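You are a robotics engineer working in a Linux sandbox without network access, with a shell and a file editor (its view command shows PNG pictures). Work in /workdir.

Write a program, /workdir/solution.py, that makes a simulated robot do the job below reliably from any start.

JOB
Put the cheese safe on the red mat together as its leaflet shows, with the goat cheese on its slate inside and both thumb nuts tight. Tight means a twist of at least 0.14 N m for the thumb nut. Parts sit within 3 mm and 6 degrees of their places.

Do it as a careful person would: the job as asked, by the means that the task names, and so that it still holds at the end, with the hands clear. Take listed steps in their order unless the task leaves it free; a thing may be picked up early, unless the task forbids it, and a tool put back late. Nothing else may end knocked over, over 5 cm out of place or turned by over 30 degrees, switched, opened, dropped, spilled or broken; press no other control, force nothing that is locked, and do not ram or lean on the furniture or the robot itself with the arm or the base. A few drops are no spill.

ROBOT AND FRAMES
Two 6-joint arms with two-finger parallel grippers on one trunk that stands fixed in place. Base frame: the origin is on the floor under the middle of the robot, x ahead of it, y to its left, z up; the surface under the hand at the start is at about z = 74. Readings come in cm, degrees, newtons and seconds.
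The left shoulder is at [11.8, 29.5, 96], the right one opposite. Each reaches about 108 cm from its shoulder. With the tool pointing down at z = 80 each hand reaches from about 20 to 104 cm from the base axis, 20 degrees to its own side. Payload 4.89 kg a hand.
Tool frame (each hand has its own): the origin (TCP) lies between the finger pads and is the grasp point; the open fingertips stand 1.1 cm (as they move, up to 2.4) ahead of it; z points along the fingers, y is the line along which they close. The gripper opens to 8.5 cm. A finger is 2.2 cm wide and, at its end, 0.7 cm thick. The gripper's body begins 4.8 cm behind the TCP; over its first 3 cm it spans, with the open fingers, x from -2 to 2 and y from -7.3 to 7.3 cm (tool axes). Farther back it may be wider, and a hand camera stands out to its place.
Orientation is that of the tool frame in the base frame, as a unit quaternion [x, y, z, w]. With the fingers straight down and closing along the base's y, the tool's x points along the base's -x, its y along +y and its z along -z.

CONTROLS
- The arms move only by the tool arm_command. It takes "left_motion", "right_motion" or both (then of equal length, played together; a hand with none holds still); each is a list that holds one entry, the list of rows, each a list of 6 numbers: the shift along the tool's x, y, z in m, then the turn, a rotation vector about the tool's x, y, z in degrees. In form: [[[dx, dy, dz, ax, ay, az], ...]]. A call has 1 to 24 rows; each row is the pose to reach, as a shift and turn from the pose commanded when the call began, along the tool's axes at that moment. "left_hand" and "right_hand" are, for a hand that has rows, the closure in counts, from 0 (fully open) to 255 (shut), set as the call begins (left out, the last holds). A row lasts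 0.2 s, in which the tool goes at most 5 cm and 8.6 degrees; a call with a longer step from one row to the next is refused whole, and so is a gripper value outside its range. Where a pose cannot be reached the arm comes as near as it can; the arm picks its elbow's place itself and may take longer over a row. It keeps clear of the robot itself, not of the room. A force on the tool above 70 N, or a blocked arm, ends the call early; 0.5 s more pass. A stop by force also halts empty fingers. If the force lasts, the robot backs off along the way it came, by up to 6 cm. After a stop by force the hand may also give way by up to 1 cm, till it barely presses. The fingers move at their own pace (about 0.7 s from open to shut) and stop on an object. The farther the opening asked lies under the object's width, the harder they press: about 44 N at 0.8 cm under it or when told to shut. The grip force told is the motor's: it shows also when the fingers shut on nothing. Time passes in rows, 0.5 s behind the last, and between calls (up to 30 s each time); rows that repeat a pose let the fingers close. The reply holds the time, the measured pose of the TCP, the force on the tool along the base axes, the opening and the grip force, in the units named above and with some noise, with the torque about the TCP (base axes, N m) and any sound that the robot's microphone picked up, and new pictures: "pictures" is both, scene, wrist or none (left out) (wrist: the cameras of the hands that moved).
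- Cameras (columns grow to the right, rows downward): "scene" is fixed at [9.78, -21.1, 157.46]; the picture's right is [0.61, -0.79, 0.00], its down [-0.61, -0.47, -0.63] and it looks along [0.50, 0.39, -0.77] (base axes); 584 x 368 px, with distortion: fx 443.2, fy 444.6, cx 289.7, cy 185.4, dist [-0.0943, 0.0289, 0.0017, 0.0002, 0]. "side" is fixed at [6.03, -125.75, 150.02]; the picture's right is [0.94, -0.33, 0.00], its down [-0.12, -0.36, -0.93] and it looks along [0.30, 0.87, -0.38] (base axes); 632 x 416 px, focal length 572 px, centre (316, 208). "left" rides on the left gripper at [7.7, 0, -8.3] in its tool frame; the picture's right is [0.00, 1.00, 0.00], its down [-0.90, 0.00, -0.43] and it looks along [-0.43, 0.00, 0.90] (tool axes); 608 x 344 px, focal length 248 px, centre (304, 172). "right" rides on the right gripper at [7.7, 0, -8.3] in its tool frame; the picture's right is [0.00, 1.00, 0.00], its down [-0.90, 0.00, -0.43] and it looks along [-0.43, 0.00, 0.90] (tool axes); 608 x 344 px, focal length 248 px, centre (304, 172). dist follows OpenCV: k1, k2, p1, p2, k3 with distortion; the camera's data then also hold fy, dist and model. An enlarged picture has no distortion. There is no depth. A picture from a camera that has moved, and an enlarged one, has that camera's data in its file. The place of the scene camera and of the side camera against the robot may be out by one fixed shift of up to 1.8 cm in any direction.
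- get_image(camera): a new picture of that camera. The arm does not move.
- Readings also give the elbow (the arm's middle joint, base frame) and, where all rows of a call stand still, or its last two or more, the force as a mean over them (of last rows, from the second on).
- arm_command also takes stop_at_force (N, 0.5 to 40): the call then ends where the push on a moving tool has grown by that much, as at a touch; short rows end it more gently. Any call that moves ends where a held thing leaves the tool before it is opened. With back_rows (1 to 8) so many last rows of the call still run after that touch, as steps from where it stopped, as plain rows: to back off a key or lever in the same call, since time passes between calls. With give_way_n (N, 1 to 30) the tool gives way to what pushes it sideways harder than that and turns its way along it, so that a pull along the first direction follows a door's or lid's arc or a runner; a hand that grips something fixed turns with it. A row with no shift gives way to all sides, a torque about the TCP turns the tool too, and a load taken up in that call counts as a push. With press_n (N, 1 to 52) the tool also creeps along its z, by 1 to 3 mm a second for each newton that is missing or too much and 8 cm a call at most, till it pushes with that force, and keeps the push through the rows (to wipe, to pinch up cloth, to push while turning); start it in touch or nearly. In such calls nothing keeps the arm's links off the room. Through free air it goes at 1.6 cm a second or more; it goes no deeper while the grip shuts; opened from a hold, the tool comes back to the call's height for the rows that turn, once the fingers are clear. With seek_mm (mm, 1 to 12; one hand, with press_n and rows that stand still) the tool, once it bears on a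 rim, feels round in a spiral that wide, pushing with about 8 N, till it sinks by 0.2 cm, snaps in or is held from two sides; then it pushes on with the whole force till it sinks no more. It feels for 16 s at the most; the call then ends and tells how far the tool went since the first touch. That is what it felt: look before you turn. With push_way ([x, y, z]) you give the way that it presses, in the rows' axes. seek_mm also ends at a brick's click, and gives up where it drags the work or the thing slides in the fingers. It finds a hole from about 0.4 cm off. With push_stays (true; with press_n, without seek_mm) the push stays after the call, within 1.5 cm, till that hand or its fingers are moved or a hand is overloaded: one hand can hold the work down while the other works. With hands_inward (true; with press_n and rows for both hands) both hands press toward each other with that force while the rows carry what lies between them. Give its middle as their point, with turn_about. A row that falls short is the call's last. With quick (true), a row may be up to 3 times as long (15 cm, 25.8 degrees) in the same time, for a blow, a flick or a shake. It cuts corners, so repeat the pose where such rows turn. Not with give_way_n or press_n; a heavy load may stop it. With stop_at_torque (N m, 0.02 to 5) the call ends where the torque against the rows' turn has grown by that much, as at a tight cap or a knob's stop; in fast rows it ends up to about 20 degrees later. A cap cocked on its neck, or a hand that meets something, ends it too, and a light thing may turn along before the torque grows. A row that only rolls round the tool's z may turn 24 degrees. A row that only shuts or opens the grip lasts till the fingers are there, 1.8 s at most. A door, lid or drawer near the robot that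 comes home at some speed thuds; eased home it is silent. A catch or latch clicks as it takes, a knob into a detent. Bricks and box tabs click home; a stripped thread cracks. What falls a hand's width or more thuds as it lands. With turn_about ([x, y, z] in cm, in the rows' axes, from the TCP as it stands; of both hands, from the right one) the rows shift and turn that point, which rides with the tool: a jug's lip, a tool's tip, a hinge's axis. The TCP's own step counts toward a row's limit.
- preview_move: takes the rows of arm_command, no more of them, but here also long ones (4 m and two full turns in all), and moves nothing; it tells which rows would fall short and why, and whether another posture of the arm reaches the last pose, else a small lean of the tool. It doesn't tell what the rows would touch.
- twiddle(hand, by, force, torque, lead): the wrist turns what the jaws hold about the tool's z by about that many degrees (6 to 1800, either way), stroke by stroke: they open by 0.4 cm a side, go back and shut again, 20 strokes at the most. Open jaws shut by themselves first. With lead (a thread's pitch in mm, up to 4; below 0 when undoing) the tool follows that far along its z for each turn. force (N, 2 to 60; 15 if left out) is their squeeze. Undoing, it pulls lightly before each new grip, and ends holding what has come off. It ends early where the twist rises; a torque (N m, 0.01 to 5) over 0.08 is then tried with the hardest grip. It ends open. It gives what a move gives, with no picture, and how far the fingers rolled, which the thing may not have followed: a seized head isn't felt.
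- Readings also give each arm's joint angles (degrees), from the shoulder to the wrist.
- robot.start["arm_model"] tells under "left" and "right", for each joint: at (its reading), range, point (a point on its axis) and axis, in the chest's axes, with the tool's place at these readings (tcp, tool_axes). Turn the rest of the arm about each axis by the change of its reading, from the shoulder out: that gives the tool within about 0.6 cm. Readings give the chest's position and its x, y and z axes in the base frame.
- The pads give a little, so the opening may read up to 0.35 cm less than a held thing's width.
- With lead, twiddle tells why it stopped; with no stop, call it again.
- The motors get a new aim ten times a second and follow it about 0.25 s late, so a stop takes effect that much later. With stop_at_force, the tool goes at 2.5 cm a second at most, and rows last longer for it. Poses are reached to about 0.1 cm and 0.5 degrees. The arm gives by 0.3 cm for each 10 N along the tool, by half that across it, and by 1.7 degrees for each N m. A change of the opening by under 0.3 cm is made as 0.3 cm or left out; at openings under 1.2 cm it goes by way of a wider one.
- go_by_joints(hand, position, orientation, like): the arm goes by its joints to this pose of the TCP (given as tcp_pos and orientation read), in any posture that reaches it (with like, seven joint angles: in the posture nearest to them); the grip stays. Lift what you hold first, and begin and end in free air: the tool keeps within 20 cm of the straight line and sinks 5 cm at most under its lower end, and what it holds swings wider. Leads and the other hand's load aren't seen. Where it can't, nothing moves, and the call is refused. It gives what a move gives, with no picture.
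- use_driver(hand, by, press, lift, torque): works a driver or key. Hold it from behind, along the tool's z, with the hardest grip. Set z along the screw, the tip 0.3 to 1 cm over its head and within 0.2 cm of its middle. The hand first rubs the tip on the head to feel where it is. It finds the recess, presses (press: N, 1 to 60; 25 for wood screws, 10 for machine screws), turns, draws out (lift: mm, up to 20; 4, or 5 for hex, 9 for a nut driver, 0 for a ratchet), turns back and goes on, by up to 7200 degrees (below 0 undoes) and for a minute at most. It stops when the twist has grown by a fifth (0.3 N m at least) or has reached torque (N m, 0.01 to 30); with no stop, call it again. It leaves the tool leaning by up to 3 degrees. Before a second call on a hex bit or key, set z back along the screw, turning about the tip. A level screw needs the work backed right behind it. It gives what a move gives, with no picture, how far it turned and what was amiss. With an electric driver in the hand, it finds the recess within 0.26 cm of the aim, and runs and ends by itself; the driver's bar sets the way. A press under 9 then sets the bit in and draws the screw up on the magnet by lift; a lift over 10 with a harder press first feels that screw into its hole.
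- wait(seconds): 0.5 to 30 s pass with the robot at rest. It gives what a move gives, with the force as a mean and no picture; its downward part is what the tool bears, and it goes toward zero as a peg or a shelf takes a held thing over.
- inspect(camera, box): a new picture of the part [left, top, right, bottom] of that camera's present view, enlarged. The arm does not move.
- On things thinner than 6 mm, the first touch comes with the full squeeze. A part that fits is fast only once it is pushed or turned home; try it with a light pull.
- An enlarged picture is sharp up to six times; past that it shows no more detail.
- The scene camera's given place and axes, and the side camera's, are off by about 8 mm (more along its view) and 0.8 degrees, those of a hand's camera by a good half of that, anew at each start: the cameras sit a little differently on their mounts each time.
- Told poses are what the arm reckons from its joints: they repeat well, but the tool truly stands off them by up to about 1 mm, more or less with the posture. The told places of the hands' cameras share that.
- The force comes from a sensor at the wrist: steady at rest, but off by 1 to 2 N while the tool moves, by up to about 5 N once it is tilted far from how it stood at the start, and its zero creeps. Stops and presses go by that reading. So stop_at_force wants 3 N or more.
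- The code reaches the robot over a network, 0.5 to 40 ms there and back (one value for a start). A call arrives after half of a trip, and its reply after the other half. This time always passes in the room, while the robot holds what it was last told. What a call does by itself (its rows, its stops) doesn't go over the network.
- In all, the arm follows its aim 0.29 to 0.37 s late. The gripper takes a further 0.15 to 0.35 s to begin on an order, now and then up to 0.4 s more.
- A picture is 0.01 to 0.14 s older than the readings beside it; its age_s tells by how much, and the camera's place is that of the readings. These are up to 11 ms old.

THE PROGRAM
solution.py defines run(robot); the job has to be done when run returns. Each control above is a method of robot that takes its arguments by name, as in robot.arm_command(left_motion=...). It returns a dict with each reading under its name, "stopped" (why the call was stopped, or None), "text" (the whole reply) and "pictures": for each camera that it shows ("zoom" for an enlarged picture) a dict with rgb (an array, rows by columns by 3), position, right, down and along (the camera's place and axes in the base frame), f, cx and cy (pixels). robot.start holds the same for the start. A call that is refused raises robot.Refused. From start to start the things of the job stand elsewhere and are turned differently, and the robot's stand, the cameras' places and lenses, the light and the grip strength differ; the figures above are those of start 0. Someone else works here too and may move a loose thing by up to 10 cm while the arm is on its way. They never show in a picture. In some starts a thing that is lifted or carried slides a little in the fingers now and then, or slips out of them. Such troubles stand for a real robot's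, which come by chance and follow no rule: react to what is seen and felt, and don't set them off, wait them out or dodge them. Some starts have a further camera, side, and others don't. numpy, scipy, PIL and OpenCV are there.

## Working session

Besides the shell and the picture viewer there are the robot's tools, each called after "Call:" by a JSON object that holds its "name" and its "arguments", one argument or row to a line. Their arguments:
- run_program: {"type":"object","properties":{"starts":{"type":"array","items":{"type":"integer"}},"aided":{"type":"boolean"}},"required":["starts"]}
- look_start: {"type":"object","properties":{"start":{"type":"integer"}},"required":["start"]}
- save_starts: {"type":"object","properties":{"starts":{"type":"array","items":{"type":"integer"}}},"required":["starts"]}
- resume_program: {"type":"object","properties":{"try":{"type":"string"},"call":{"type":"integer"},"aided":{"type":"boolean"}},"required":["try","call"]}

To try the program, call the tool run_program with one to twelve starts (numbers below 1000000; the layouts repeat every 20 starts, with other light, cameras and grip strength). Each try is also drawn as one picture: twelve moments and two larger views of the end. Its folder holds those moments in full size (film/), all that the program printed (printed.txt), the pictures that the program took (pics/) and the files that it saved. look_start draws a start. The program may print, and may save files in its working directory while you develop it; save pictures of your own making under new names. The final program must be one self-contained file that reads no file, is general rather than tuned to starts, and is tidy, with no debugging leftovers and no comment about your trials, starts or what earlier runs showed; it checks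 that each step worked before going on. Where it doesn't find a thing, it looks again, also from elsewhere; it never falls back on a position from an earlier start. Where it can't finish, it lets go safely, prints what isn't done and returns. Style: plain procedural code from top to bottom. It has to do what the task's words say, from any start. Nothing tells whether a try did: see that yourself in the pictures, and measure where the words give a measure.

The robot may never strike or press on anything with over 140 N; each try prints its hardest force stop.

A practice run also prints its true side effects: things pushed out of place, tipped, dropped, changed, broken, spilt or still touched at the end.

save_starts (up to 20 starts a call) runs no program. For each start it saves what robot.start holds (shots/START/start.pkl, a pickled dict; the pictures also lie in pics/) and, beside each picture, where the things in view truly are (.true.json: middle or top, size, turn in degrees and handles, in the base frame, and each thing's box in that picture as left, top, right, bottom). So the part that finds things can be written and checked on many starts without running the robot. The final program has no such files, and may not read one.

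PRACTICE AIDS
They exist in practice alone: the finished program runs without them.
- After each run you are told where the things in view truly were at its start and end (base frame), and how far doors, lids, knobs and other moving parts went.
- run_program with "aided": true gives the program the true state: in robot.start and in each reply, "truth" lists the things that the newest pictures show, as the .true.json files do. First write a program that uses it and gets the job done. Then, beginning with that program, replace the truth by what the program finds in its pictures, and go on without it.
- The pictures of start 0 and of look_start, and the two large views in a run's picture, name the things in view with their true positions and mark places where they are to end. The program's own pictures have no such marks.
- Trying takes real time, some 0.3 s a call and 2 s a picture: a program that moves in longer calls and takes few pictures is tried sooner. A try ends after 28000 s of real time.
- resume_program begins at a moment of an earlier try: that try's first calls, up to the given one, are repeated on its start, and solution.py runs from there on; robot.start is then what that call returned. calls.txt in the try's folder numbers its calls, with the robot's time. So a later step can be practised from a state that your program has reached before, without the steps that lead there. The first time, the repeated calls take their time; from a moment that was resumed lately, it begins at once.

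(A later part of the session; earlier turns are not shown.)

Call:
{"name": "run_program", "arguments": {
  "starts": [1,2,3,4,5,6],
  "aided": true
}}

```text
start 1: the program ran to its end; ended at 494 s after 278 calls; force stops 0; side effects: none; picture: runs/014_start1/film.png
truly, at the start (base frame, cm): cheese safe frame middle [62.1, -2.0, 79.7], turned -85.0 degrees; cheese slate middle [67.4, -27.7, 74.6], turned -142.0 degrees; goat cheese box middle [70.2, -18.1, 75.4], turned -33.0 degrees; gauze panel middle [54.1, 16.2, 78.7], turned -104.0 degrees; gauze panel middle [58.2, 15.2, 78.7], turned -104.0 degrees; gauze panel middle [62.2, 14.2, 78.7], turned -104.0 degrees; gauze panel middle [66.3, 13.2, 78.7], turned -104.0 degrees; cheese safe roof middle [51.8, -19.0, 75.6], turned -160.0 degrees; thumb nut middle [63.3, -15.5, 74.8], turned -63.0 degrees; thumb nut middle [35.0, 7.0, 74.8], turned -9.0 degrees; transformer cover middle [68.0, 33.5, 76.3], turned -90.0 degrees; small valve middle [57.0, 35.0, 77.7], turned -40.0 degrees; control knob middle [57.5, 28.7, 74.9], turned -130.0 degrees; small valve middle [51.0, 35.0, 77.7], turned -125.0 degrees; short valve holder middle [54.0, 35.0, 74.8], turned -90.0 degrees; control knob middle [51.0, 28.7, 74.9], turned -30.0 degrees
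truly, at the end (base frame, cm): cheese safe frame middle [62.0, -2.0, 79.7], turned -86.0 degrees; cheese slate middle [61.9, -2.0, 75.4], turned -176.0 degrees; goat cheese box middle [61.9, -2.0, 77.5], turned -41.0 degrees; gauze panel middle [61.6, 3.2, 79.4], turned 5.0 degrees; gauze panel middle [56.7, -2.4, 79.4], turned -86.0 degrees; gauze panel middle [62.4, -7.2, 79.4], turned 5.0 degrees; gauze panel middle [67.2, -1.6, 79.4], turned -86.0 degrees; cheese safe roof middle [61.9, -2.0, 85.4], turned -175.0 degrees; thumb nut middle [67.8, -7.0, 86.1], turned -73.0 degrees; thumb nut middle [56.2, 2.9, 86.1], turned 34.0 degrees; small valve middle [51.0, 35.0, 77.7], turned -125.0 degrees; grinding cone middle [52.0, -40.0, 74.9], turned -90.0 degrees; valve amplifier middle [57.5, 50.0, 78.3], turned -90.0 degrees; grinder spindle middle [57.0, -50.0, 80.7], turned -90.0 degrees; grinding ring middle [52.0, -60.0, 74.9], turned -90.0 degrees; small valve middle [57.0, 35.0, 77.7], turned -40.0 degrees
e [ 62.11   -2.179  74.028   0.      0.    -85.887] 0.63
  [fit059 roof 0.90 n=67] roof in hand [ 0.037 -0.018 -0.009 -0.091 -0.552  0.077] 0.9
lowered False [ 0.009  0.022  0.055 -0.296  0.144 -0.022] [0.1, -0.8, 1.7] stopped in row 6 (right hand): the force on the tool changed by as much as was asked; the commanded pose now lies on the row's line, as far along as the tool got
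  [fit060 frame 0.75 n=32] frame [ 62.351  -1.971  74.026   0.004  -0.002 -88.196] 0.75
  [fit061 roof 0.97 n=62] roof sits [-0.243 -0.116  0.012 -0.339 -0.211  2.458] 0.97
TRUTH {'name': 'thumb nut', 'centre': [35.0, 7.0, 74.8], 'size': [2.2, 2.2, 1.6], 'yaw': -9.0, 'tilt': 0, 'foot_top_z': [74.0, 75.6]}
  [fit062 thumb nut 0.97 n=64] thumb nut seen [35.01  7.05 74.02 -0.01 -0.03 -9.  ] 0.97
  [fit063 thumb nut 0.92 n=64] thumb nut seen [35.02  7.02 74.02 -0.03 -0.04 -9.  ] 0.92
down True
opening 2.17 24.3 [-0.2, -0.1, 0.0]
  [fit064 thumb nut 0.92 n=112] thumb nut in hand [-0.041  0.026  0.018  0.018 -0.746  0.   ] 0.92
  [fit065 frame 0.77 n=104] frame [ 61.988  -2.095  74.015  -0.004   0.007 -86.184] 0.77
lowered False [-0.039 -0.011  0.657  0.159  0.16  -0.262] [-0.6, -0.2, -0.5] stopped in row 13 (left hand): the force on the tool changed by as much as was asked; the commanded pose now lies on the row's line, as far along as the tool got
  [fit066 frame 0.84 n=138] frame [ 61.957  -2.048  74.018   0.016  -0.004 -86.218] 0.84
  [fit067 thumb nut 0.98 n=64] thumb nut sits [ 0.074 -0.049  0.555 -0.01  -0.987 -0.   ] 0.98
TRUTH {'name': 'thumb nut', 'centre': [63.3, -15.5, 74.8], 'size': [2.2, 2.2, 1.6], 'yaw': -63.0, 'tilt': 0, 'foot_top_z': [74.0, 75.6]}
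  [fit068 thumb nut 0.98 n=64] thumb nut seen [ 63.3  -15.56  74.04   0.04  -0.05 -63.  ] 0.98
  [fit069 thumb nut 0.94 n=64] thumb nut seen [ 63.3  -15.57  74.02  -0.04   0.01 -63.  ] 0.94
down True
opening 2.17 25.6 [-0.5, 0.3, 1.1]
  [fit070 thumb nut 0.88 n=112] thumb nut in hand [-0.021 -0.005 -0.015  0.031 -0.647  0.   ] 0.88
  [fit071 frame 0.00 n=0] frame [ 61.957  -2.048  74.027   0.      0.    -86.218] 0.0
lowered False [ 0.007 -0.006  0.642 -0.172  0.163 -0.112] [-1.0, -0.3, 1.1] stopped in row 14 (right hand): the force on the tool changed by as much as was asked; the commanded pose now lies on the row's line, as far along as the tool got
  [fit072 frame 0.00 n=0] frame [ 61.957  -2.048  74.027   0.      0.    -86.218] 0.0
  [fit073 thumb nut 0.88 n=64] thumb nut sits [ 0.135 -0.003  0.541 -0.357 -1.04   0.   ] 0.88

start 2: the program ran to its end; ended at 491 s after 285 calls; force stops 0; side effects: none; picture: runs/014_start2/film.png
truly, at the start (base frame, cm): cheese safe frame middle [61.2, 6.0, 79.7], turned -88.0 degrees; cheese slate middle [67.3, -25.2, 74.6], turned -178.0 degrees; goat cheese box middle [72.2, 3.3, 75.4], turned 76.0 degrees; gauze panel middle [55.0, 21.8, 78.7], turned -77.0 degrees; gauze panel middle [59.0, 22.8, 78.7], turned -77.0 degrees; gauze panel middle [63.1, 23.7, 78.7], turned -77.0 degrees; gauze panel middle [67.2, 24.7, 78.7], turned -77.0 degrees; cheese safe roof middle [55.0, -15.4, 75.6], turned -171.0 degrees; thumb nut middle [47.5, 3.1, 74.8], turned -98.0 degrees; thumb nut middle [42.7, 14.8, 74.8], turned -163.0 degrees; grinder body middle [64.0, -33.5, 78.3], turned -90.0 degrees; transformer cover middle [68.0, 38.5, 76.3], turned -90.0 degrees; grinder spring middle [54.0, -28.5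, 75.0], turned -90.0 degrees; small valve middle [57.0, 40.0, 77.7], turned -40.0 degrees; small valve middle [51.0, 40.0, 77.7], turned -125.0 degrees; control knob middle [57.5, 33.7, 74.9], turned -130.0 degrees
truly, at the end (base frame, cm): cheese safe frame middle [61.3, 6.0, 79.7], turned -87.0 degrees; cheese slate middle [61.4, 6.0, 75.4], turned -177.0 degrees; goat cheese box middle [61.6, 5.9, 77.5], turned 92.0 degrees; gauze panel middle [61.1, 11.2, 79.4], turned 3.0 degrees; gauze panel middle [56.1, 5.7, 79.4], turned -87.0 degrees; gauze panel middle [61.6, 0.7, 79.4], turned 3.0 degrees; gauze panel middle [66.6, 6.3, 79.4], turned -87.0 degrees; cheese safe roof middle [61.3, 5.8, 86.2], turned -176.0 degrees; thumb nut middle [67.0, 0.9, 86.1], turned -75.0 degrees; thumb nut middle [58.0, 8.8, 86.8], turned -139.0 degrees; small valve middle [51.0, 40.0, 77.7], turned -125.0 degrees; small valve middle [57.0, 40.0, 77.7], turned -40.0 degrees; grinding ring middle [52.0, -55.0, 74.9], turned -90.0 degrees; grinder spindle middle [57.0, -45.0, 80.7], turned -90.0 degrees; valve amplifier middle [57.5, 55.0, 78.3], turned -90.0 degrees; short valve holder middle [54.0, 40.0, 74.8], turned -90.0 degrees
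825  74.036   0.      0.    -87.176] 0.77
  [fit059 roof 0.93 n=67] roof in hand [ 0.04  -0.008  0.048 -0.023 -0.343  0.036] 0.93
lowered False [ 0.072  0.011  1.635 -0.247 -0.108  0.077] [0.7, 0.1, 1.6] stopped in row 10 (right hand): the force on the tool changed by as much as was asked; the commanded pose now lies on the row's line, as far along as the tool got
  [fit060 frame 0.42 n=38] frame [ 61.087   4.893  74.036   0.     -0.    -87.439] 0.42
  [fit061 roof 0.12 n=58] roof sits [-0.077  0.048  0.047  0.029 -0.129  0.039] 0.12
TRUTH {'name': 'thumb nut', 'centre': [42.7, 14.8, 74.8], 'size': [2.2, 2.2, 1.6], 'yaw': -163.0, 'tilt': 0, 'foot_top_z': [74.0, 75.6]}
  [fit062 thumb nut 1.00 n=64] thumb nut seen [  42.69   14.74   74.02    0.08   -0.05 -163.  ] 1.0
  [fit063 thumb nut 1.00 n=64] thumb nut seen [  42.67   14.75   74.01    0.08   -0.04 -163.  ] 1.0
down True
opening 2.18 38.5 [0.8, 0.2, 0.3]
  [fit064 thumb nut 0.94 n=116] thumb nut in hand [-0.064  0.002  0.042  0.02   0.461 -0.   ] 0.94
  [fit065 frame 0.41 n=195] frame [ 61.321   5.489  73.998   0.004   0.004 -87.309] 0.41
lowered False [-0.04   0.036  1.441 -0.225  0.009 -0.171] [2.3, -0.9, 2.9] stopped in row 4 (left hand): the force on the tool changed by as much as was asked; the commanded pose now lies on the row's line, as far along as the tool got
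  [fit066 frame 0.78 n=183] frame [ 61.295   6.056  74.006   0.006  -0.016 -87.171] 0.78
  [fit067 thumb nut 0.39 n=64] thumb nut sits [ 0.081 -0.226 -0.03   0.046  0.179  0.   ] 0.39
TRUTH {'name': 'thumb nut', 'centre': [47.5, 3.1, 74.8], 'size': [2.2, 2.2, 1.6], 'yaw': -98.0, 'tilt': 0, 'foot_top_z': [74.0, 75.6]}
  [fit068 thumb nut 1.00 n=64] thumb nut seen [ 47.49   3.03  74.01   0.02  -0.04 -98.  ] 1.0
  [fit069 thumb nut 0.97 n=64] thumb nut seen [ 47.47   3.02  73.98  -0.04   0.09 -98.  ] 0.97
down True
opening 2.18 40.4 [1.0, 0.2, 0.5]
  [fit070 thumb nut 0.96 n=112] thumb nut in hand [ 0.06   0.004  0.011 -0.029 -1.219 -0.   ] 0.96
  [fit071 frame 0.00 n=0] frame [ 61.295   6.056  73.998   0.      0.    -87.171] 0.0
lowered False [ 0.082 -0.067  0.645  0.122  0.152  0.263] [1.4, -0.2, 0.9] stopped in row 13 (left hand): the force on the tool changed by as much as was asked; the commanded pose now lies on the row's line, as far along as the tool got
  [fit072 frame 0.00 n=0] frame [ 61.295   6.056  73.998   0.      0.    -87.171] 0.0
  [fit073 thumb nut 0.98 n=64] thumb nut sits [ 0.058 -0.042  0.543 -0.067 -1.362  0.   ] 0.98

start 3: the program ran to its end; ended at 487 s after 288 calls; force stops 0; side effects: none; picture: runs/014_start3/film.png
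truly, at the start (base frame, cm): cheese safe frame middle [70.2, -4.5, 79.7], turned 170.0 degrees; cheese slate middle [74.0, -31.8, 74.6], turned 170.0 degrees; goat cheese box middle [73.1, -18.5, 75.4], turned -124.0 degrees; gauze panel middle [59.8, 13.0, 78.7], turned -94.0 degrees; gauze panel middle [63.9, 12.7, 78.7], turned -94.0 degrees; gauze panel middle [68.1, 12.4, 78.7], turned -94.0 degrees; gauze panel middle [72.3, 12.2, 78.7], turned -94.0 degrees; cheese safe roof middle [56.7, -25.9, 75.6], turned 48.0 degrees; thumb nut middle [59.7, -7.9, 74.8], turned -118.0 degrees; thumb nut middle [44.7, -9.1, 74.8], turned 41.0 degrees; small valve middle [56.0, 30.0, 77.7], turned -125.0 degrees; small valve middle [62.0, 30.0, 77.7], turned -40.0 degrees; control knob middle [56.0, 23.7, 74.9], turned -30.0 degrees; short valve holder middle [59.0, 30.0, 74.8], turned -90.0 degrees; control knob middle [62.5, 23.7, 74.9], turned -130.0 degrees; panel holder middle [66.0, 12.6, 74.8], turned -94.0 degrees
truly, at the end (base frame, cm): cheese safe frame middle [70.2, -4.5, 79.7], turned 170.0 degrees; cheese slate middle [70.3, -4.5, 75.4], turned 169.0 degrees; goat cheese box middle [70.3, -4.5, 77.5], turned -145.0 degrees; gauze panel middle [75.4, -5.5, 79.4], turned -100.0 degrees; gauze panel middle [71.2, 0.7, 79.4], turned -10.0 degrees; gauze panel middle [65.1, -3.6, 79.4], turned -100.0 degrees; gauze panel middle [69.3, -9.6, 79.4], turned -10.0 degrees; cheese safe roof middle [70.2, -4.5, 85.4], turned -10.0 degrees; thumb nut middle [64.0, -8.9, 86.1], turned -145.0 degrees; thumb nut middle [76.8, 0.3, 85.8], turned 2.0 degrees; grinding cone middle [57.0, -45.0, 74.9], turned -90.0 degrees; small valve middle [56.0, 30.0, 77.7],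 turned -125.0 degrees; valve amplifier middle [62.5, 45.0, 78.3], turned -90.0 degrees; grinder spring middle [59.0, -38.5, 75.0], turned -90.0 degrees; grinder spindle middle [62.0, -55.0, 80.7], turned -90.0 degrees; grinding ring middle [57.0, -65.0, 74.9], turned -90.0 degrees
.311  -4.633  74.047   0.      0.    169.429] 0.88
  [fit059 roof 0.85 n=67] roof in hand [-0.004  0.001  0.029 -0.01   0.043 -0.379] 0.85
lowered False [-0.012 -0.05   0.036 -0.043  0.386  0.094] [-0.2, 0.2, 0.9] stopped in row 6 (right hand): the force on the tool changed by as much as was asked; the commanded pose now lies on the row's line, as far along as the tool got
  [fit060 frame 0.74 n=39] frame [ 70.447  -4.528  74.046  -0.006   0.003 170.669] 0.74
  [fit061 roof 1.00 n=56] roof sits [-0.14  -0.104  0.067 -1.686 -0.056 -1.148] 1.0
TRUTH {'name': 'thumb nut', 'centre': [44.7, -9.1, 74.8], 'size': [2.2, 2.2, 1.6], 'yaw': 41.0, 'tilt': 0, 'foot_top_z': [74.0, 75.6]}
  [fit062 thumb nut 0.98 n=64] thumb nut seen [44.76 -9.3  74.07  0.02 -0.08 41.  ] 0.98
  [fit063 thumb nut 0.97 n=64] thumb nut seen [44.74 -9.32 74.05  0.03 -0.08 41.  ] 0.97
down True
opening 2.16 29.6 [0.0, 0.1, 0.4]
  [fit064 thumb nut 0.94 n=112] thumb nut in hand [-0.104 -0.018  0.05   0.054  0.677 -0.   ] 0.94
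  [fit065 frame 0.00 n=0] frame [ 70.447  -4.528  74.047   0.      0.    170.669] 0.0
lowered False [-0.028  0.011  0.782 -0.021  0.211 -0.187] [0.0, 0.2, 0.9] stopped in row 12 (right hand): the force on the tool changed by as much as was asked; the commanded pose now lies on the row's line, as far along as the tool got
  [fit066 frame 0.00 n=0] frame [ 70.447  -4.528  74.047   0.      0.    170.669] 0.0
  [fit067 thumb nut 0.41 n=64] thumb nut sits [-0.078  0.223  0.43  -0.189 -1.017 -0.   ] 0.41
TRUTH {'name': 'thumb nut', 'centre': [59.7, -7.9, 74.8], 'size': [2.2, 2.2, 1.6], 'yaw': -118.0, 'tilt': 0, 'foot_top_z': [74.0, 75.6]}
  [fit068 thumb nut 1.00 n=64] thumb nut seen [  59.74   -8.03   74.08    0.11   -0.03 -118.  ] 1.0
  [fit069 thumb nut 0.92 n=64] thumb nut seen [  59.71   -8.03   74.08    0.16   -0.03 -118.  ] 0.92
down True
opening 2.19 27.5 [0.1, 0.0, 0.3]
  [fit070 thumb nut 0.93 n=112] thumb nut in hand [-0.039 -0.012  0.02   0.057 -1.01   0.   ] 0.93
  [fit071 frame 0.81 n=108] frame [ 70.344  -4.643  74.047  -0.003   0.001 169.729] 0.81
lowered False [-0.071  0.02   0.684  0.107 -0.313 -0.284] [-0.1, 0.5, 0.1] stopped in row 12 (right hand): the force on the tool changed by as much as was asked; the commanded pose now lies on the row's line, as far along as the tool got
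  [fit072 frame 0.86 n=138] frame [ 70.33   -4.659  74.053  -0.02    0.012 169.886] 0.86
  [fit073 thumb nut 0.94 n=64] thumb nut sits [ 0.026  0.026  0.635 -0.284 -1.198 -0.   ] 0.94

start 4: the program ran to its end; ended at 173 s after 103 calls; force stops 3, the hardest at 79 N; side effects: none; picture: runs/014_start4/film.png
truly, at the start (base frame, cm): cheese safe frame middle [60.2, -0.1, 79.7], turned -102.0 degrees; cheese slate middle [69.5, -21.1, 74.6], turned 34.0 degrees; goat cheese box middle [67.2, -11.8, 75.4], turned -180.0 degrees; gauze panel middle [44.5, 15.7, 78.7], turned -93.0 degrees; gauze panel middle [48.7, 15.5, 78.7], turned -93.0 degrees; gauze panel middle [52.9, 15.3, 78.7], turned -93.0 degrees; gauze panel middle [57.0, 15.1, 78.7], turned -93.0 degrees; cheese safe roof middle [51.1, -17.8, 75.6], turned -23.0 degrees; thumb nut middle [41.7, -6.2, 74.8], turned -112.0 degrees; thumb nut middle [74.3, 6.5, 74.8], turned 73.0 degrees; small valve middle [57.0, 35.0, 77.7], turned -40.0 degrees; small valve middle [51.0, 35.0, 77.7], turned -125.0 degrees; control knob middle [57.5, 28.7, 74.9], turned -130.0 degrees; control knob middle [51.0, 28.7, 74.9], turned -30.0 degrees; transformer cover middle [68.0, 33.5, 76.3], turned -90.0 degrees; panel holder middle [50.8, 15.4, 74.8], turned -93.0 degrees
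truly, at the end (base frame, cm): cheese safe frame middle [60.0, 0.2, 79.7], turned -103.0 degrees; cheese slate middle [60.1, 0.3, 75.5], turned -13.0 degrees; goat cheese box middle [67.2, -11.8, 75.4], turned -180.0 degrees; gauze panel middle [44.5, 15.7, 78.7], turned -93.0 degrees; gauze panel middle [48.7, 15.5, 78.7], turned -93.0 degrees; gauze panel middle [52.9, 15.3, 78.7], turned -93.0 degrees; gauze panel middle [57.0, 15.1, 78.7], turned -93.0 degrees; cheese safe roof middle [51.1, -17.8, 75.6], turned -23.0 degrees; thumb nut middle [41.7, -6.2, 74.8], turned -112.0 degrees; thumb nut middle [74.3, 6.5, 74.8], turned 73.0 degrees; leaflet middle [89.1, -3.5, 87.3], turned -90.0 degrees; grinder spring middle [54.0, -33.5, 75.0], turned -90.0 degrees; grinder body middle [64.0, -38.5, 78.3], turned -90.0 degrees; panel holder middle [50.8, 15.4, 74.8], turned -93.0 degrees; grinding cone middle [52.0, -40.0, 74.9], turned -90.0 degrees; small valve middle [51.0, 35.0, 77.7], turned -125.0 degrees
wn True
opening 5.59 27.1 [0.6, -0.6, 1.5]
  [fit017 slate 0.97 n=176] slate in hand [-0.003 -0.017 -0.05  -0.068  0.136  0.014] 0.97
  [fit018 frame 0.90 n=532] frame [  60.322   -0.207   74.032   -0.01     0.014 -101.57 ] 0.9
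  [fit019 slate 0.95 n=148] slate in hand [-0.021 -0.021 -0.038 -0.09   0.316  0.062] 0.95
  [fit020 frame 0.88 n=296] frame [  60.306   -0.213   74.05     0.016   -0.032 -101.557] 0.88
miss [-0.024 -0.009 -0.018 -0.036 -0.109 -0.202]
lowered False [-0.003 -0.014  0.172 -0.036 -0.109 -0.202] [1.6, 0.0, 0.4] stopped in row 18 (right hand): the force on the tool changed by as much as was asked; the commanded pose now lies on the row's line, as far along as the tool got
  [fit021 frame 0.91 n=487] frame [  60.311   -0.233   74.039   -0.005   -0.003 -101.57 ] 0.91
  [fit022 slate 1.00 n=88] slate sits [ 0.002 -0.014  0.027  0.244 -0.816 -0.117] 1.0
TRUTH {'name': 'goat cheese box', 'centre': [67.2, -11.8, 75.4], 'size': [4.8, 4.8, 2.8], 'yaw': -180.0, 'tilt': 0, 'foot_top_z': [74.0, 76.8]}
  [fit023 cheese 1.00 n=108] cheese seen [ 67.3  -11.94  74.03   0.02  -0.   180.  ] 1.0
  [fit024 cheese 0.99 n=108] cheese seen [ 67.29 -11.93  74.05  -0.03  -0.04 180.  ] 0.99
STOP 141.7 stopped in row 3 (right hand): the force on the tool passed its limit at 79 N (the readings are from after the stop); the commanded pose is now the measured one from [ 67.52  -11.803  82.143] at [ 68.01  -11.983  82.103] to [ 67.291 -11.927  79.979] 5
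STOP 149.6 stopped in row 4 (right hand): the force on the tool passed its limit at 75 N (the readings are from after the stop); the commanded pose is now the measured one from [ 67.53  -12.003  80.633] at [ 67.68  -12.123  80.353] to [ 67.291 -11.927  79.979] 5
STOP 161.6 stopped in row 5 (right hand): the force on the tool passed its limit at 72 N (the readings are from after the stop); the commanded pose is now the measured one from [ 67.46  -11.983  80.423] at [ 67.43  -11.923  80.383] to [ 67.291 -11.927  79.979] 5
down False
opening 4.62 5.5 [1.8, 1.8, 23.2]
DROPPED cheese 171.9 right_joint angles: [14.4, 37.3, 0.0, 90.3, 127.7, 88.7, -0.8]
right_elbow: [30.78, -34.9, 129.8]
right joints allow a turn about the tool's z of: [170.0, -170.0]
chest position: [-0.0, -0.01, 96.01]
chest axes: [[1.0, 0.0, 0.0], [0.0, 1.0, 0.0], [0.0, 0.0, 1.0]]
stops so far: 3, the hardest at 79 N
[{'name': 'goat cheese box', 'centre': [67.2, -11.8, 75.4], 'size': [4.8, 4.8, 2.8], 'yaw': -180.0, 'tilt': 0, 'foot_top_z': [74.0, 76.8]}]

start 5: the program ran to its end; ended at 425 s after 248 calls; force stops 0; side effects: none; picture: runs/014_start5/film.png
truly, at the start (base frame, cm): cheese safe frame middle [55.8, 5.3, 79.7], turned -96.0 degrees; cheese slate middle [71.2, -27.4, 74.6], turned 86.0 degrees; goat cheese box middle [64.6, -9.8, 75.4], turned -130.0 degrees; gauze panel middle [49.4, 23.8, 78.7], turned -101.0 degrees; gauze panel middle [53.6, 23.0, 78.7], turned -101.0 degrees; gauze panel middle [57.7, 22.2, 78.7], turned -101.0 degrees; gauze panel middle [61.8, 21.4, 78.7], turned -101.0 degrees; cheese safe roof middle [39.9, -19.0, 75.6], turned 70.0 degrees; thumb nut middle [66.0, 1.2, 74.8], turned 59.0 degrees; thumb nut middle [71.1, 8.7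, 74.8], turned -75.0 degrees; small valve middle [57.0, 40.0, 77.7], turned -40.0 degrees; small valve middle [51.0, 40.0, 77.7], turned -125.0 degrees; transformer cover middle [68.0, 38.5, 76.3], turned -90.0 degrees; control knob middle [57.5, 33.7, 74.9], turned -130.0 degrees; short valve holder middle [54.0, 40.0, 74.8], turned -90.0 degrees; control knob middle [51.0, 33.7, 74.9], turned -30.0 degrees
truly, at the end (base frame, cm): cheese safe frame middle [55.7, 5.4, 79.7], turned -96.0 degrees; cheese slate middle [55.7, 5.4, 75.4], turned 84.0 degrees; goat cheese box middle [52.9, 5.1, 77.5], turned -158.0 degrees; gauze panel middle [56.3, 7.6, 77.9], turned 103.0 degrees; gauze panel middle [50.4, 5.9, 79.4], turned 84.0 degrees; gauze panel middle [56.4, 5.4, 79.1], turned -96.0 degrees; gauze panel middle [61.0, 4.9, 80.1], turned 84.0 degrees; cheese safe roof middle [55.4, 5.5, 86.2], turned 83.0 degrees; thumb nut middle [57.2, -11.1, 74.8], turned 62.0 degrees; thumb nut middle [71.1, 8.7, 74.8], turned -75.0 degrees; leaflet middle [86.7, 3.9, 87.3], turned -89.0 degrees; panel holder middle [55.6, 22.6, 74.8], turned -101.0 degrees; grinding ring middle [52.0, -55.0, 74.9], turned -90.0 degrees; grinder spindle middle [57.0, -45.0, 80.7], turned -90.0 degrees; grinding cone middle [52.0, -35.0, 74.9], turned -90.0 degrees; grinder spring middle [54.0, -28.5, 75.0], turned -90.0 degrees
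tool changed by as much as was asked; the commanded pose now lies on the row's line, as far along as the tool got
  [fit053 frame 0.86 n=318] frame [ 55.9     5.376  73.968   0.009   0.003 -96.559] 0.86
  [fit054 panel 0.77 n=110] panel sits [ 0.142  0.056  0.248  1.439 -1.268  0.475] 0.77
TRUTH {'name': 'cheese safe roof', 'centre': [39.9, -19.0, 75.6], 'size': [12.8, 12.8, 3.2], 'yaw': 70.0, 'tilt': 0, 'foot_top_z': [74.0, 77.2]}
  [fit055 roof 0.90 n=122] roof seen [ 39.96 -18.82  74.02   0.11   0.04  70.16] 0.9
  [fit056 roof 0.88 n=85] roof seen [ 39.95 -18.83  74.01   0.08   0.01  70.17] 0.88
down True
opening 2.55 31.5 [-0.4, 0.2, 0.1]
  [fit057 roof 0.27 n=228] roof in hand [-0.078  0.     0.051 -0.012  2.748  0.112] 0.27
  [fit058 frame 0.57 n=58] frame [ 55.779   5.481  74.012   0.     -0.    -95.842] 0.57
  [fit059 roof 0.43 n=118] roof in hand [-0.105 -0.009  0.021 -0.113  5.337  0.492] 0.43
lowered False [-0.046 -0.058  1.482 -0.292 -0.297  0.12 ] [-1.2, 0.4, -0.7] stopped in row 10 (right hand): the force on the tool changed by as much as was asked; the commanded pose now lies on the row's line, as far along as the tool got
  [fit060 frame 0.77 n=78] frame [ 55.774   5.572  74.011   0.004  -0.007 -95.619] 0.77
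  [fit061 roof 0.95 n=64] roof sits [-0.155 -0.253  0.858 -0.38  -4.335 -1.388] 0.95
TRUTH {'name': 'thumb nut', 'centre': [66.0, 1.2, 74.8], 'size': [2.2, 2.2, 1.6], 'yaw': 59.0, 'tilt': 0, 'foot_top_z': [74.0, 75.6]}
  [fit062 thumb nut 1.00 n=64] thumb nut seen [66.11  1.21 73.99 -0.03 -0.03 59.  ] 1.0
  [fit063 thumb nut 0.41 n=64] thumb nut seen [66.07  1.23 73.98  0.03 -0.01 59.  ] 0.41
down False
opening 2.2 27.0 [0.3, -0.2, 0.3]
SOUND 423.9 {'heard': 'thud'}
STOP 423.9 stopped in row 10 (left hand): the held thing left the tool; the commanded pose is now the measured one from [66.111  1.19  78.781] at [66.081  1.19  97.501] to [66.111  1.19  97.5  ] 10
DROPPED thumb nut 423.9 -30.3, 133.92]
left joints allow a turn about the tool's z of: [160.0, -180.0]
chest position: [0.01, 0.01, 96.0]
chest axes: [[1.0, 0.0, -0.0001], [0.0, 1.0, 0.0], [0.0001, 0.0, 1.0]]
heard: thud
stopped in row 10 (left hand): the held thing left the tool; the commanded pose is now the measured one
[{'name': 'thumb nut', 'centre': [57.2, -11.1, 74.8], 'size': [2.2, 2.2, 1.6], 'yaw': 62.0, 'tilt': 0, 'foot_top_z': [74.0, 75.6]}, {'name': 'thumb nut', 'centre': [71.1, 8.7, 74.8], 'size': [2.2, 2.2, 1.6], 'yaw': -75.0, 'tilt': 0, 'foot_top_z': [74.0, 75.6]}]

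start 6: the program ran to its end; ended at 150 s after 89 calls; force stops 0; side effects: none; picture: runs/014_start6/film.png
truly, at the start (base frame, cm): cheese safe frame middle [51.8, -6.4, 79.7], turned -81.0 degrees; cheese slate middle [69.9, -24.5, 74.6], turned 33.0 degrees; goat cheese box middle [68.2, -2.0, 75.4], turned -160.0 degrees; gauze panel middle [55.1, 12.8, 78.7], turned -89.0 degrees; gauze panel middle [59.3, 12.9, 78.7], turned -89.0 degrees; gauze panel middle [63.5, 13.0, 78.7], turned -89.0 degrees; gauze panel middle [67.7, 13.1, 78.7], turned -89.0 degrees; cheese safe roof middle [53.1, -26.4, 75.6], turned 64.0 degrees; thumb nut middle [68.1, -9.5, 74.8], turned 148.0 degrees; thumb nut middle [39.4, -4.6, 74.8], turned -119.0 degrees; transformer cover middle [68.0, 28.5, 76.3], turned -90.0 degrees; small valve middle [57.0, 30.0, 77.7], turned -40.0 degrees; grinder spring middle [54.0, -38.5, 75.0], turned -90.0 degrees; grinder body middle [64.0, -43.5, 78.3], turned -90.0 degrees; small valve middle [51.0, 30.0, 77.7], turned -125.0 degrees; control knob middle [57.5, 23.7, 74.9], turned -130.0 degrees
truly, at the end (base frame, cm): cheese safe frame middle [51.8, -6.4, 79.7], turned -81.0 degrees; cheese slate middle [51.8, -6.5, 75.5], turned 9.0 degrees; goat cheese box middle [63.8, 2.5, 75.4], turned -159.0 degrees; gauze panel middle [55.1, 12.8, 78.7], turned -89.0 degrees; gauze panel middle [59.3, 12.9, 78.7], turned -89.0 degrees; gauze panel middle [63.5, 13.0, 78.7], turned -89.0 degrees; gauze panel middle [67.7, 13.1, 78.7], turned -89.0 degrees; cheese safe roof middle [53.1, -26.4, 75.6], turned 64.0 degrees; thumb nut middle [68.1, -9.5, 74.8], turned 148.0 degrees; thumb nut middle [39.4, -4.6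, 74.8], turned -119.0 degrees; panel holder middle [61.4, 12.9, 74.8], turned -89.0 degrees; leaflet middle [89.0, -1.5, 87.3], turned -90.0 degrees; control knob middle [57.5, 23.7, 74.9], turned -130.0 degrees; transformer cover middle [68.0, 28.5, 76.3], turned -90.0 degrees; control knob middle [51.0, 23.7, 74.9], turned -30.0 degrees; small valve middle [57.0, 30.0, 77.7], turned -40.0 degrees
 -0.022  0.003 -0.214 -0.247 -0.132  0.474 -0.057  0.165 -0.174]
  [fit008 frame 0.88 n=461]   [fit009 frame 0.92 n=410]   [fit010 frame 0.92 n=429]   [fit011 frame 0.95 n=407]   [fit012 frame 0.95 n=446]   [fit013 frame 0.93 n=405]   [fit014 frame 0.92 n=447] calibrated right 7 [-0.093 -0.141  0.026 -0.024  0.001  0.173  0.092  0.182 -0.052 -0.262 -0.098 -0.16 ]
MOUNTS [[-0.2472, -0.1319, 0.4742, -0.0568, 0.1649, -0.1741], [0.0924, 0.1824, -0.0522, -0.2623, -0.0984, -0.1604]]
TRUTH {'name': 'cheese slate', 'centre': [69.9, -24.5, 74.6], 'size': [5.6, 5.6, 1.3], 'yaw': 33.0, 'tilt': 0, 'foot_top_z': [74.0, 75.3]}
  [fit015 slate 1.00 n=110] slate seen [ 69.77 -24.33  74.05  -0.02  -0.03  33.09] 1.0
  [fit016 slate 1.00 n=110] slate seen [ 69.8  -24.35  74.03  -0.07   0.07  33.02] 1.0
down True
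opening 5.59 24.8 [-0.4, -0.1, 0.4]
  [fit017 slate 0.64 n=196] slate in hand [-0.166  0.119 -0.187 -0.084 -0.53   0.017] 0.64
  [fit018 frame 0.91 n=543] frame [ 51.674  -6.338  74.026  -0.015   0.005 -81.044] 0.91
  [fit019 slate 0.97 n=148] slate in hand [ 0.017  0.003 -0.702  0.022  0.783  0.106] 0.97
  [fit020 frame 0.87 n=323] frame [ 51.688  -6.347  74.014   0.015  -0.005 -81.024] 0.87
miss [-0.037 -0.021 -0.006  0.077  0.102  0.078]
lowered False [-0.032 -0.058  0.014 -0.038  0.111  0.077] [-1.0, -0.1, 0.7] stopped in row 19 (right hand): the force on the tool changed by as much as was asked; the commanded pose now lies on the row's line, as far along as the tool got
  [fit021 frame 0.90 n=484] frame [ 51.674  -6.346  74.022  -0.015   0.007 -81.054] 0.9
  [fit022 slate 1.00 n=88] slate sits [-0.021 -0.018  0.014  0.056 -0.094 -0.038] 1.0
TRUTH {'name': 'goat cheese box', 'centre': [68.2, -2.0, 75.4], 'size': [4.8, 4.8, 2.8], 'yaw': -160.0, 'tilt': 0, 'foot_top_z': [74.0, 76.8]}
  [fit023 cheese 1.00 n=108] cheese seen [  68.07   -1.93   74.01   -0.07   -0.01 -160.  ] 1.0
  [fit024 cheese 0.00 n=108] cheese seen [  67.23   -1.38   74.03   -0.     -0.   -160.  ] 0.0
down False
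opening 4.47 0.0 [1.7, 0.0, 4.3]
DROPPED cheese 148.6 ening: 4.45
right_gripper_force: 0.1
right_joint angles: [22.8, 44.5, 0.0, 79.8, 124.4, 89.6, 2.4]
right_elbow: [33.19, -29.79, 126.29]
right joints allow a turn about the tool's z of: [170.0, -170.0]
chest position: [0.02, -0.01, 96.0]
chest axes: [[1.0, 0.0, 0.0], [0.0, 1.0, 0.0], [0.0, 0.0, 1.0]]
[{'name': 'goat cheese box', 'centre': [63.8, 2.5, 75.4], 'size': [4.8, 4.8, 2.8], 'yaw': -159.0, 'tilt': 0, 'foot_top_z': [74.0, 76.8]}]
```

```bash
cd /workdir; sed -n '4,200p' runs/014_start5/printed.txt | grep -v TRUTH | sed 's/stopped in row.*asked.*//' | cut -c1-220 | head -75
```

```text
MOUNTS [[0.2162, 0.0598, 0.9226, -0.1096, -0.3637, 0.1034], [0.0252, -0.1023, 0.3141, 0.3567, -0.5367, 0.2022]]
  [fit015 slate 1.00 n=110] slate seen [ 71.29 -27.26  74.03  -0.07  -0.06  86.07] 1.0
  [fit016 slate 0.98 n=110] slate seen [ 71.28 -27.25  74.03  -0.04  -0.03  86.12] 0.98
down True
opening 5.59 29.1 [-1.3, 0.1, 0.9]
  [fit017 slate 0.94 n=176] slate in hand [ 0.035  0.016 -0.015  0.012 -0.285 -0.206] 0.94
  [fit018 frame 0.91 n=537] frame [ 55.819   5.425  74.018   0.008   0.006 -95.982] 0.91
  [fit019 slate 0.86 n=148] slate in hand [ 0.021  0.019 -0.009  0.009 -0.186 -0.242] 0.86
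  [fit020 frame 0.94 n=302] frame [ 55.807   5.395  74.014   0.056  -0.029 -95.996] 0.94
miss [ 0.006  0.007  0.052  0.121  0.168 -0.027]
lowered False [-0.001 -0.005  0.442  0.093  0.102  0.023] [-0.4, -0.2, 1.1] 
  [fit021 frame 0.92 n=485] frame [ 55.823   5.391  74.013   0.012   0.005 -96.019] 0.92
  [fit022 slate 1.00 n=88] slate sits [-0.022  0.003  0.004  0.574 -0.589  0.231] 1.0
  [fit023 cheese 1.00 n=108] cheese seen [  64.61   -9.64   74.02   -0.01   -0.01 -130.  ] 1.0
  [fit024 cheese 1.00 n=108] cheese seen [  64.62   -9.64   74.02    0.03    0.03 -130.  ] 1.0
down True
opening 4.67 18.2 [-0.5, 0.2, 0.5]
  [fit025 cheese 0.93 n=197] cheese in hand [-0.056  0.018 -0.041 -0.054 -0.161 -0.   ] 0.93
  [fit026 frame 0.90 n=604] frame [ 55.822   5.443  74.026   0.018   0.01  -95.957] 0.9
  [fit027 cheese 0.38 n=152] cheese in hand [ 0.556  0.021 -0.468 -0.012 -4.179  0.002] 0.38
  [fit028 frame 0.91 n=412] frame [ 55.802   5.402  74.033   0.055  -0.024 -96.003] 0.91
miss [-0.007 -0.016 -0.009  0.103  0.008  0.264]
lowered False [ 0.024 -0.032  0.661  0.103  0.008  0.264] [0.0, 0.3, -0.7] 
  [fit029 frame 0.93 n=455] frame [ 55.8     5.408  74.013   0.01    0.004 -96.008] 0.93
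  [fit030 cheese 0.43 n=108] cheese sits [-0.083 -0.009 -0.426 -0.347  1.49   0.   ] 0.43
  [fit031 panel 0.86 n=81] panel seen [  49.56   23.83   74.51    0.04   -0.14 -100.84] 0.86
  [fit032 panel 0.90 n=119] panel seen [  49.55   23.86   74.51    0.09    0.13 -100.91] 0.9
down True
opening 0.68 31.3 [0.1, 0.0, 0.6]
  [fit033 panel 0.67 n=141] panel in hand [-0.514  0.064  0.699  0.029  0.594 -0.396] 0.67
  [fit034 frame 0.95 n=462] frame [ 55.88    5.276  73.983  -0.026  -0.002 -96.16 ] 0.95
miss [ 0.024 -0.     0.001  0.078  0.008  0.033]
lowered False [-0.008  0.027 10.111  0.078  0.008  0.033] [0.3, -0.2, 0.2] 
  [fit035 frame 0.90 n=420] frame [ 55.884   5.285  73.977  -0.011   0.021 -96.345] 0.9
  [fit036 panel 0.51 n=104] panel sits [-0.002 -0.265  0.06  -2.991 -0.201 -0.25 ] 0.51
  [fit037 panel 0.86 n=81] panel seen [  53.69   23.03   74.49   -0.02   -0.15 -100.89] 0.86
  [fit038 panel 0.82 n=119] panel seen [  53.67   23.04   74.49    0.14   -0.05 -100.99] 0.82
down True
opening 0.68 31.2 [0.4, 0.1, 0.5]
  [fit039 panel 0.96 n=130] panel in hand [-0.034  0.029 -0.218  0.148  0.697 -0.071] 0.96
  [fit040 frame 0.91 n=422] frame [ 55.902   5.265  73.978   0.019  -0.    -96.326] 0.91
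miss [ 0.012  0.019  0.012  0.104 -0.21   0.094]
lowered True [ 0.004  0.008  9.172  0.104 -0.21   0.094] [0.3, 0.1, 0.3] None
lowered True [-0.023  0.075  7.882  0.104 -0.21   0.094] [-0.1, -0.2, 0.1] None
lowered False [-0.034  0.002  0.502  0.104 -0.21   0.094] [0.3, -0.2, 0.4] 
  [fit041 frame 0.93 n=395] frame [ 55.875   5.339  73.984   0.014   0.01  -96.596] 0.93
  [fit042 panel 1.00 n=57] panel sits [ 0.021  0.023  0.053  0.504 -0.242  0.254] 1.0
  [fit043 panel 0.92 n=121] panel seen [  57.82   22.21   74.5     0.09   -0.26 -101.  ] 0.92
  [fit044 panel 0.89 n=108] panel seen [  57.8    22.27   74.52    0.12   -0.02 -100.9 ] 0.89
down True
opening 0.68 30.8 [0.1, -0.4, 0.1]
  [fit045 panel 0.95 n=129] panel in hand [-0.094  0.046  0.076  0.355  1.248 -0.16 ] 0.95
  [fit046 frame 0.89 n=367] frame [ 55.871   5.324  73.987   0.002   0.03  -96.568] 0.89
miss [-0.004 -0.     0.031  0.064 -0.049  0.101]
lowered True [ 0.018 -0.009  9.101  0.065 -0.05  -0.014] [0.3, -0.1, 0.1] None
lowered False [ 0.008 -0.01   8.401  0.065 -0.05  -0.014] [0.0, 0.0, 0.6] 
  [fit047 frame 0.87 n=351] frame [ 55.891   5.326  73.977  -0.004   0.02  -96.579] 0.87
  [fit048 panel 0.49 n=92] panel sits [0.03  0.273 0.067 2.964 0.402 0.624] 0.49
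  [fit049 panel 0.85 n=81] panel seen [  61.93   21.42   74.48   -0.03   -0.08 -100.89] 0.85
  [fit050 panel 0.90 n=161] panel seen [  61.82   21.47   74.5    -0.27    0.5  -100.9 ] 0.9
down True
opening 0.68 30.9 [0.5, -0.1, 0.3]
  [fit051 panel 0.94 n=142] panel in hand [ 0.043 -0.013  0.039 -0.204 -0.067  0.015] 0.94
  [fit052 frame 0.84 n=366] frame [ 55.879   5.342  73.977   0.015   0.011 -96.595] 0.84
miss [ 0.005 -0.015 -0.015  0.033  0.011  0.125]
lowered True [-0.014 -0.017  9.115  0.033  0.011  0.125] [0.1, -0.1, 0.1] None
lowered False [-0.014 -0.017  8.445  0.033  0.011  0.125] [0.1, 0.0, -0.6] 
  [fit053 frame 0.86 n=318] frame [ 55.9     5.376  73.968   0.009   0.003 -96.559] 0.86
  [fit054 panel 0.77 n=110] panel sits [ 0.142  0.056  0.248  1.439 -1.268  0.475] 0.77
  [fit055 roof 0.90 n=122] roof seen [ 39.96 -18.82  74.02   0.11   0.04  70.16] 0.9
  [fit056 roof 0.88 n=85] roof seen [ 39.95 -18.83  74.01   0.08   0.01  70.17] 0.88
down True
opening 2.55 31.5 [-0.4, 0.2, 0.1]
  [fit057 roof 0.27 n=228] roof in hand [-0.078  0.     0.051 -0.012  2.748  0.112] 0.27
  [fit058 frame 0.57 n=58] frame [ 55.779   5.481  74.012   0.     -0.    -95.842] 0.57
```

```bash
cd /workdir; for s in 1 2 3 4 6; do echo == $s; grep -E "in hand|sits|SOUND|calibrated" runs/014_start$s/printed.txt | sed 's/.*calibrated/calibrated/; s/.*\] \(.* in hand\)/\1/; s/.*\] \(.* sits\)/\1/' | grep -v sits | cut -c1-120; done
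```

```text
== 1
calibrated left 7 [ 0.023 -0.045  0.016 -0.007  0.043 -0.714 -0.087 -0.074 -0.214  0.22   0.05   0.095]
calibrated right 6 [ 0.097  0.096  0.027 -0.008  0.045  0.295  0.149  0.082 -0.771  0.055  0.275  0.068]
slate in hand [ 0.055 -0.012 -0.075 -0.113 -0.301 -0.012] 0.93
slate in hand [ 0.035 -0.01  -0.059 -0.111  0.026 -0.027] 0.81
cheese in hand [-0.    -0.007 -0.009  0.12   0.217 -0.   ] 0.92
cheese in hand [ 0.006 -0.006 -0.011  0.117  0.165 -0.   ] 0.93
panel in hand [ 0.014 -0.018 -0.003 -0.347  0.982 -0.176] 0.99
panel in hand [ 0.011 -0.01  -0.038 -0.314 -0.146 -0.143] 0.96
panel in hand [-0.048  0.006 -0.018 -0.132  1.197 -0.271] 0.99
panel in hand [-0.045  0.032 -0.002  0.047 -0.051 -0.308] 0.95
roof in hand [-0.046 -0.014 -0.026 -0.091 -0.079  0.055] 0.81
roof in hand [ 0.037 -0.018 -0.009 -0.091 -0.552  0.077] 0.9
thumb nut in hand [-0.041  0.026  0.018  0.018 -0.746  0.   ] 0.92
thumb nut in hand [-0.021 -0.005 -0.015  0.031 -0.647  0.   ] 0.88
== 2
calibrated left 7 [ 0.077  0.022 -0.002  0.079  0.003  0.247  0.225 -0.097 -0.059 -0.432 -0.053 -0.088]
calibrated right 7 [ 0.026  0.135  0.036 -0.    -0.003  0.036 -0.485  0.191  0.537  0.109  0.2    0.32 ]
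slate in hand [-0.018  0.005 -0.018  0.026  0.015 -0.099] 0.97
slate in hand [-0.027  0.008 -0.011 -0.031  0.142 -0.075] 0.73
cheese in hand [ 0.013  0.01  -0.019  0.02   0.024 -0.   ] 0.95
cheese in hand [ 0.003  0.011 -0.018  0.004  0.019  0.   ] 0.96
panel in hand [-0.05  -0.001 -0.001  0.037 -0.034 -0.053] 0.99
panel in hand [-0.036 -0.026  0.02  -0.248  0.087  0.157] 0.97
panel in hand [-0.038 -0.028 -0.039 -0.227  0.215  0.114] 0.97
panel in hand [-0.068 -0.031  0.043 -0.282 -0.124  0.21 ] 0.97
roof in hand [ 0.035 -0.005  0.057  0.    -0.485  0.062] 0.92
roof in hand [ 0.04  -0.008  0.048 -0.023 -0.343  0.036] 0.93
thumb nut in hand [-0.064  0.002  0.042  0.02   0.461 -0.   ] 0.94
thumb nut in hand [ 0.06   0.004  0.011 -0.029 -1.219 -0.   ] 0.96
== 3
calibrated left 1 [-0.487 -0.018  0.007  0.007  0.005  0.302 -0.012 -0.173  0.691  0.282  0.107  0.025]
calibrated right 7 [ 0.362  0.154  0.047 -0.026  0.041 -0.19  -0.491  0.16   0.093  0.195 -0.332  0.196]
slate in hand [ 0.028 -0.016 -0.042 -0.143  0.012  0.176] 0.79
slate in hand [ 0.01  -0.016 -0.045 -0.131  0.13   0.184] 0.77
cheese in hand [-0.071 -0.013  0.043  0.069 -0.082  0.   ] 0.95
cheese in hand [-0.066 -0.012  0.045  0.108 -0.158 -0.   ] 0.93
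panel in hand [-0.082  0.049  0.023  0.376 -0.032  0.009] 0.95
panel in hand [ 0.022  0.057 -0.002 -0.697 -0.38   0.162] 0.89
panel in hand [-0.028  0.059  0.09  -0.703  0.132  0.142] 0.92
panel in hand [-0.067  0.044  0.127 -0.723 -0.514  0.14 ] 0.93
roof in hand [ 0.032  0.005  0.021  0.038 -0.117 -0.293] 0.88
roof in hand [-0.004  0.001  0.029 -0.01   0.043 -0.379] 0.85
thumb nut in hand [-0.104 -0.018  0.05   0.054  0.677 -0.   ] 0.94
thumb nut in hand [-0.039 -0.012  0.02   0.057 -1.01   0.   ] 0.93
== 4
calibrated left 7 [ 0.061  0.016  0.008 -0.005 -0.034  0.545 -0.245 -0.167 -0.394  0.05   0.324  0.255]
calibrated right 7 [ 0.032  0.106  0.031  0.004  0.007 -0.117  0.024  0.18   0.524  0.023 -0.04  -0.125]
slate in hand [-0.003 -0.017 -0.05  -0.068  0.136  0.014] 0.97
slate in hand [-0.021 -0.021 -0.038 -0.09   0.316  0.062] 0.95
== 6
calibrated left 7 [ 0.023  0.009  0.03  -0.022  0.003 -0.214 -0.247 -0.132  0.474 -0.057  0.165 -0.174]
calibrated right 7 [-0.093 -0.141  0.026 -0.024  0.001  0.173  0.092  0.182 -0.052 -0.262 -0.098 -0.16 ]
slate in hand [-0.166  0.119 -0.187 -0.084 -0.53   0.017] 0.64
slate in hand [ 0.017  0.003 -0.702  0.022  0.783  0.106] 0.97
```

```bash
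cd /workdir/runs/014_start5; python - <<'EOF'
import cv2,glob,numpy as np
ims=[cv2.imread(glob.glob(f'fit{n:03d}*')[0]) for n in (27,30,33,57,59,63)]
ims=[cv2.resize(i[:,:912],None,fx=2/3,fy=2/3,interpolation=cv2.INTER_AREA) for i in ims]
cv2.imwrite('/workdir/pics/m1.png',np.vstack([np.hstack(ims[:3]),np.hstack(ims[3:])]))
EOF
grep -m2 calibrated ../014_start3/printed.txt
```

```text
  [fit001 frame 0.42 n=428]   [fit002 frame 0.39 n=475]   [fit003 frame 0.50 n=426]   [fit004 frame 0.85 n=465]   [fit005 frame 0.44 n=450]   [fit006 frame 0.37 n=486]   [fit007 frame 0.50 n=494] calibrated left 1 [-0.487 -0.018  0.007  0.007  0.005  0.302 -0.012 -0.173  0.691  0.282  0.107  0.025]
  [fit008 frame 0.88 n=433]   [fit009 frame 0.91 n=493]   [fit010 frame 0.90 n=450]   [fit011 frame 0.92 n=430]   [fit012 frame 0.88 n=454]   [fit013 frame 0.89 n=445]   [fit014 frame 0.90 n=448] calibrated right 7 [ 0.362  0.154  0.047 -0.026  0.041 -0.19  -0.491  0.16   0.093  0.195 -0.332  0.196]
```

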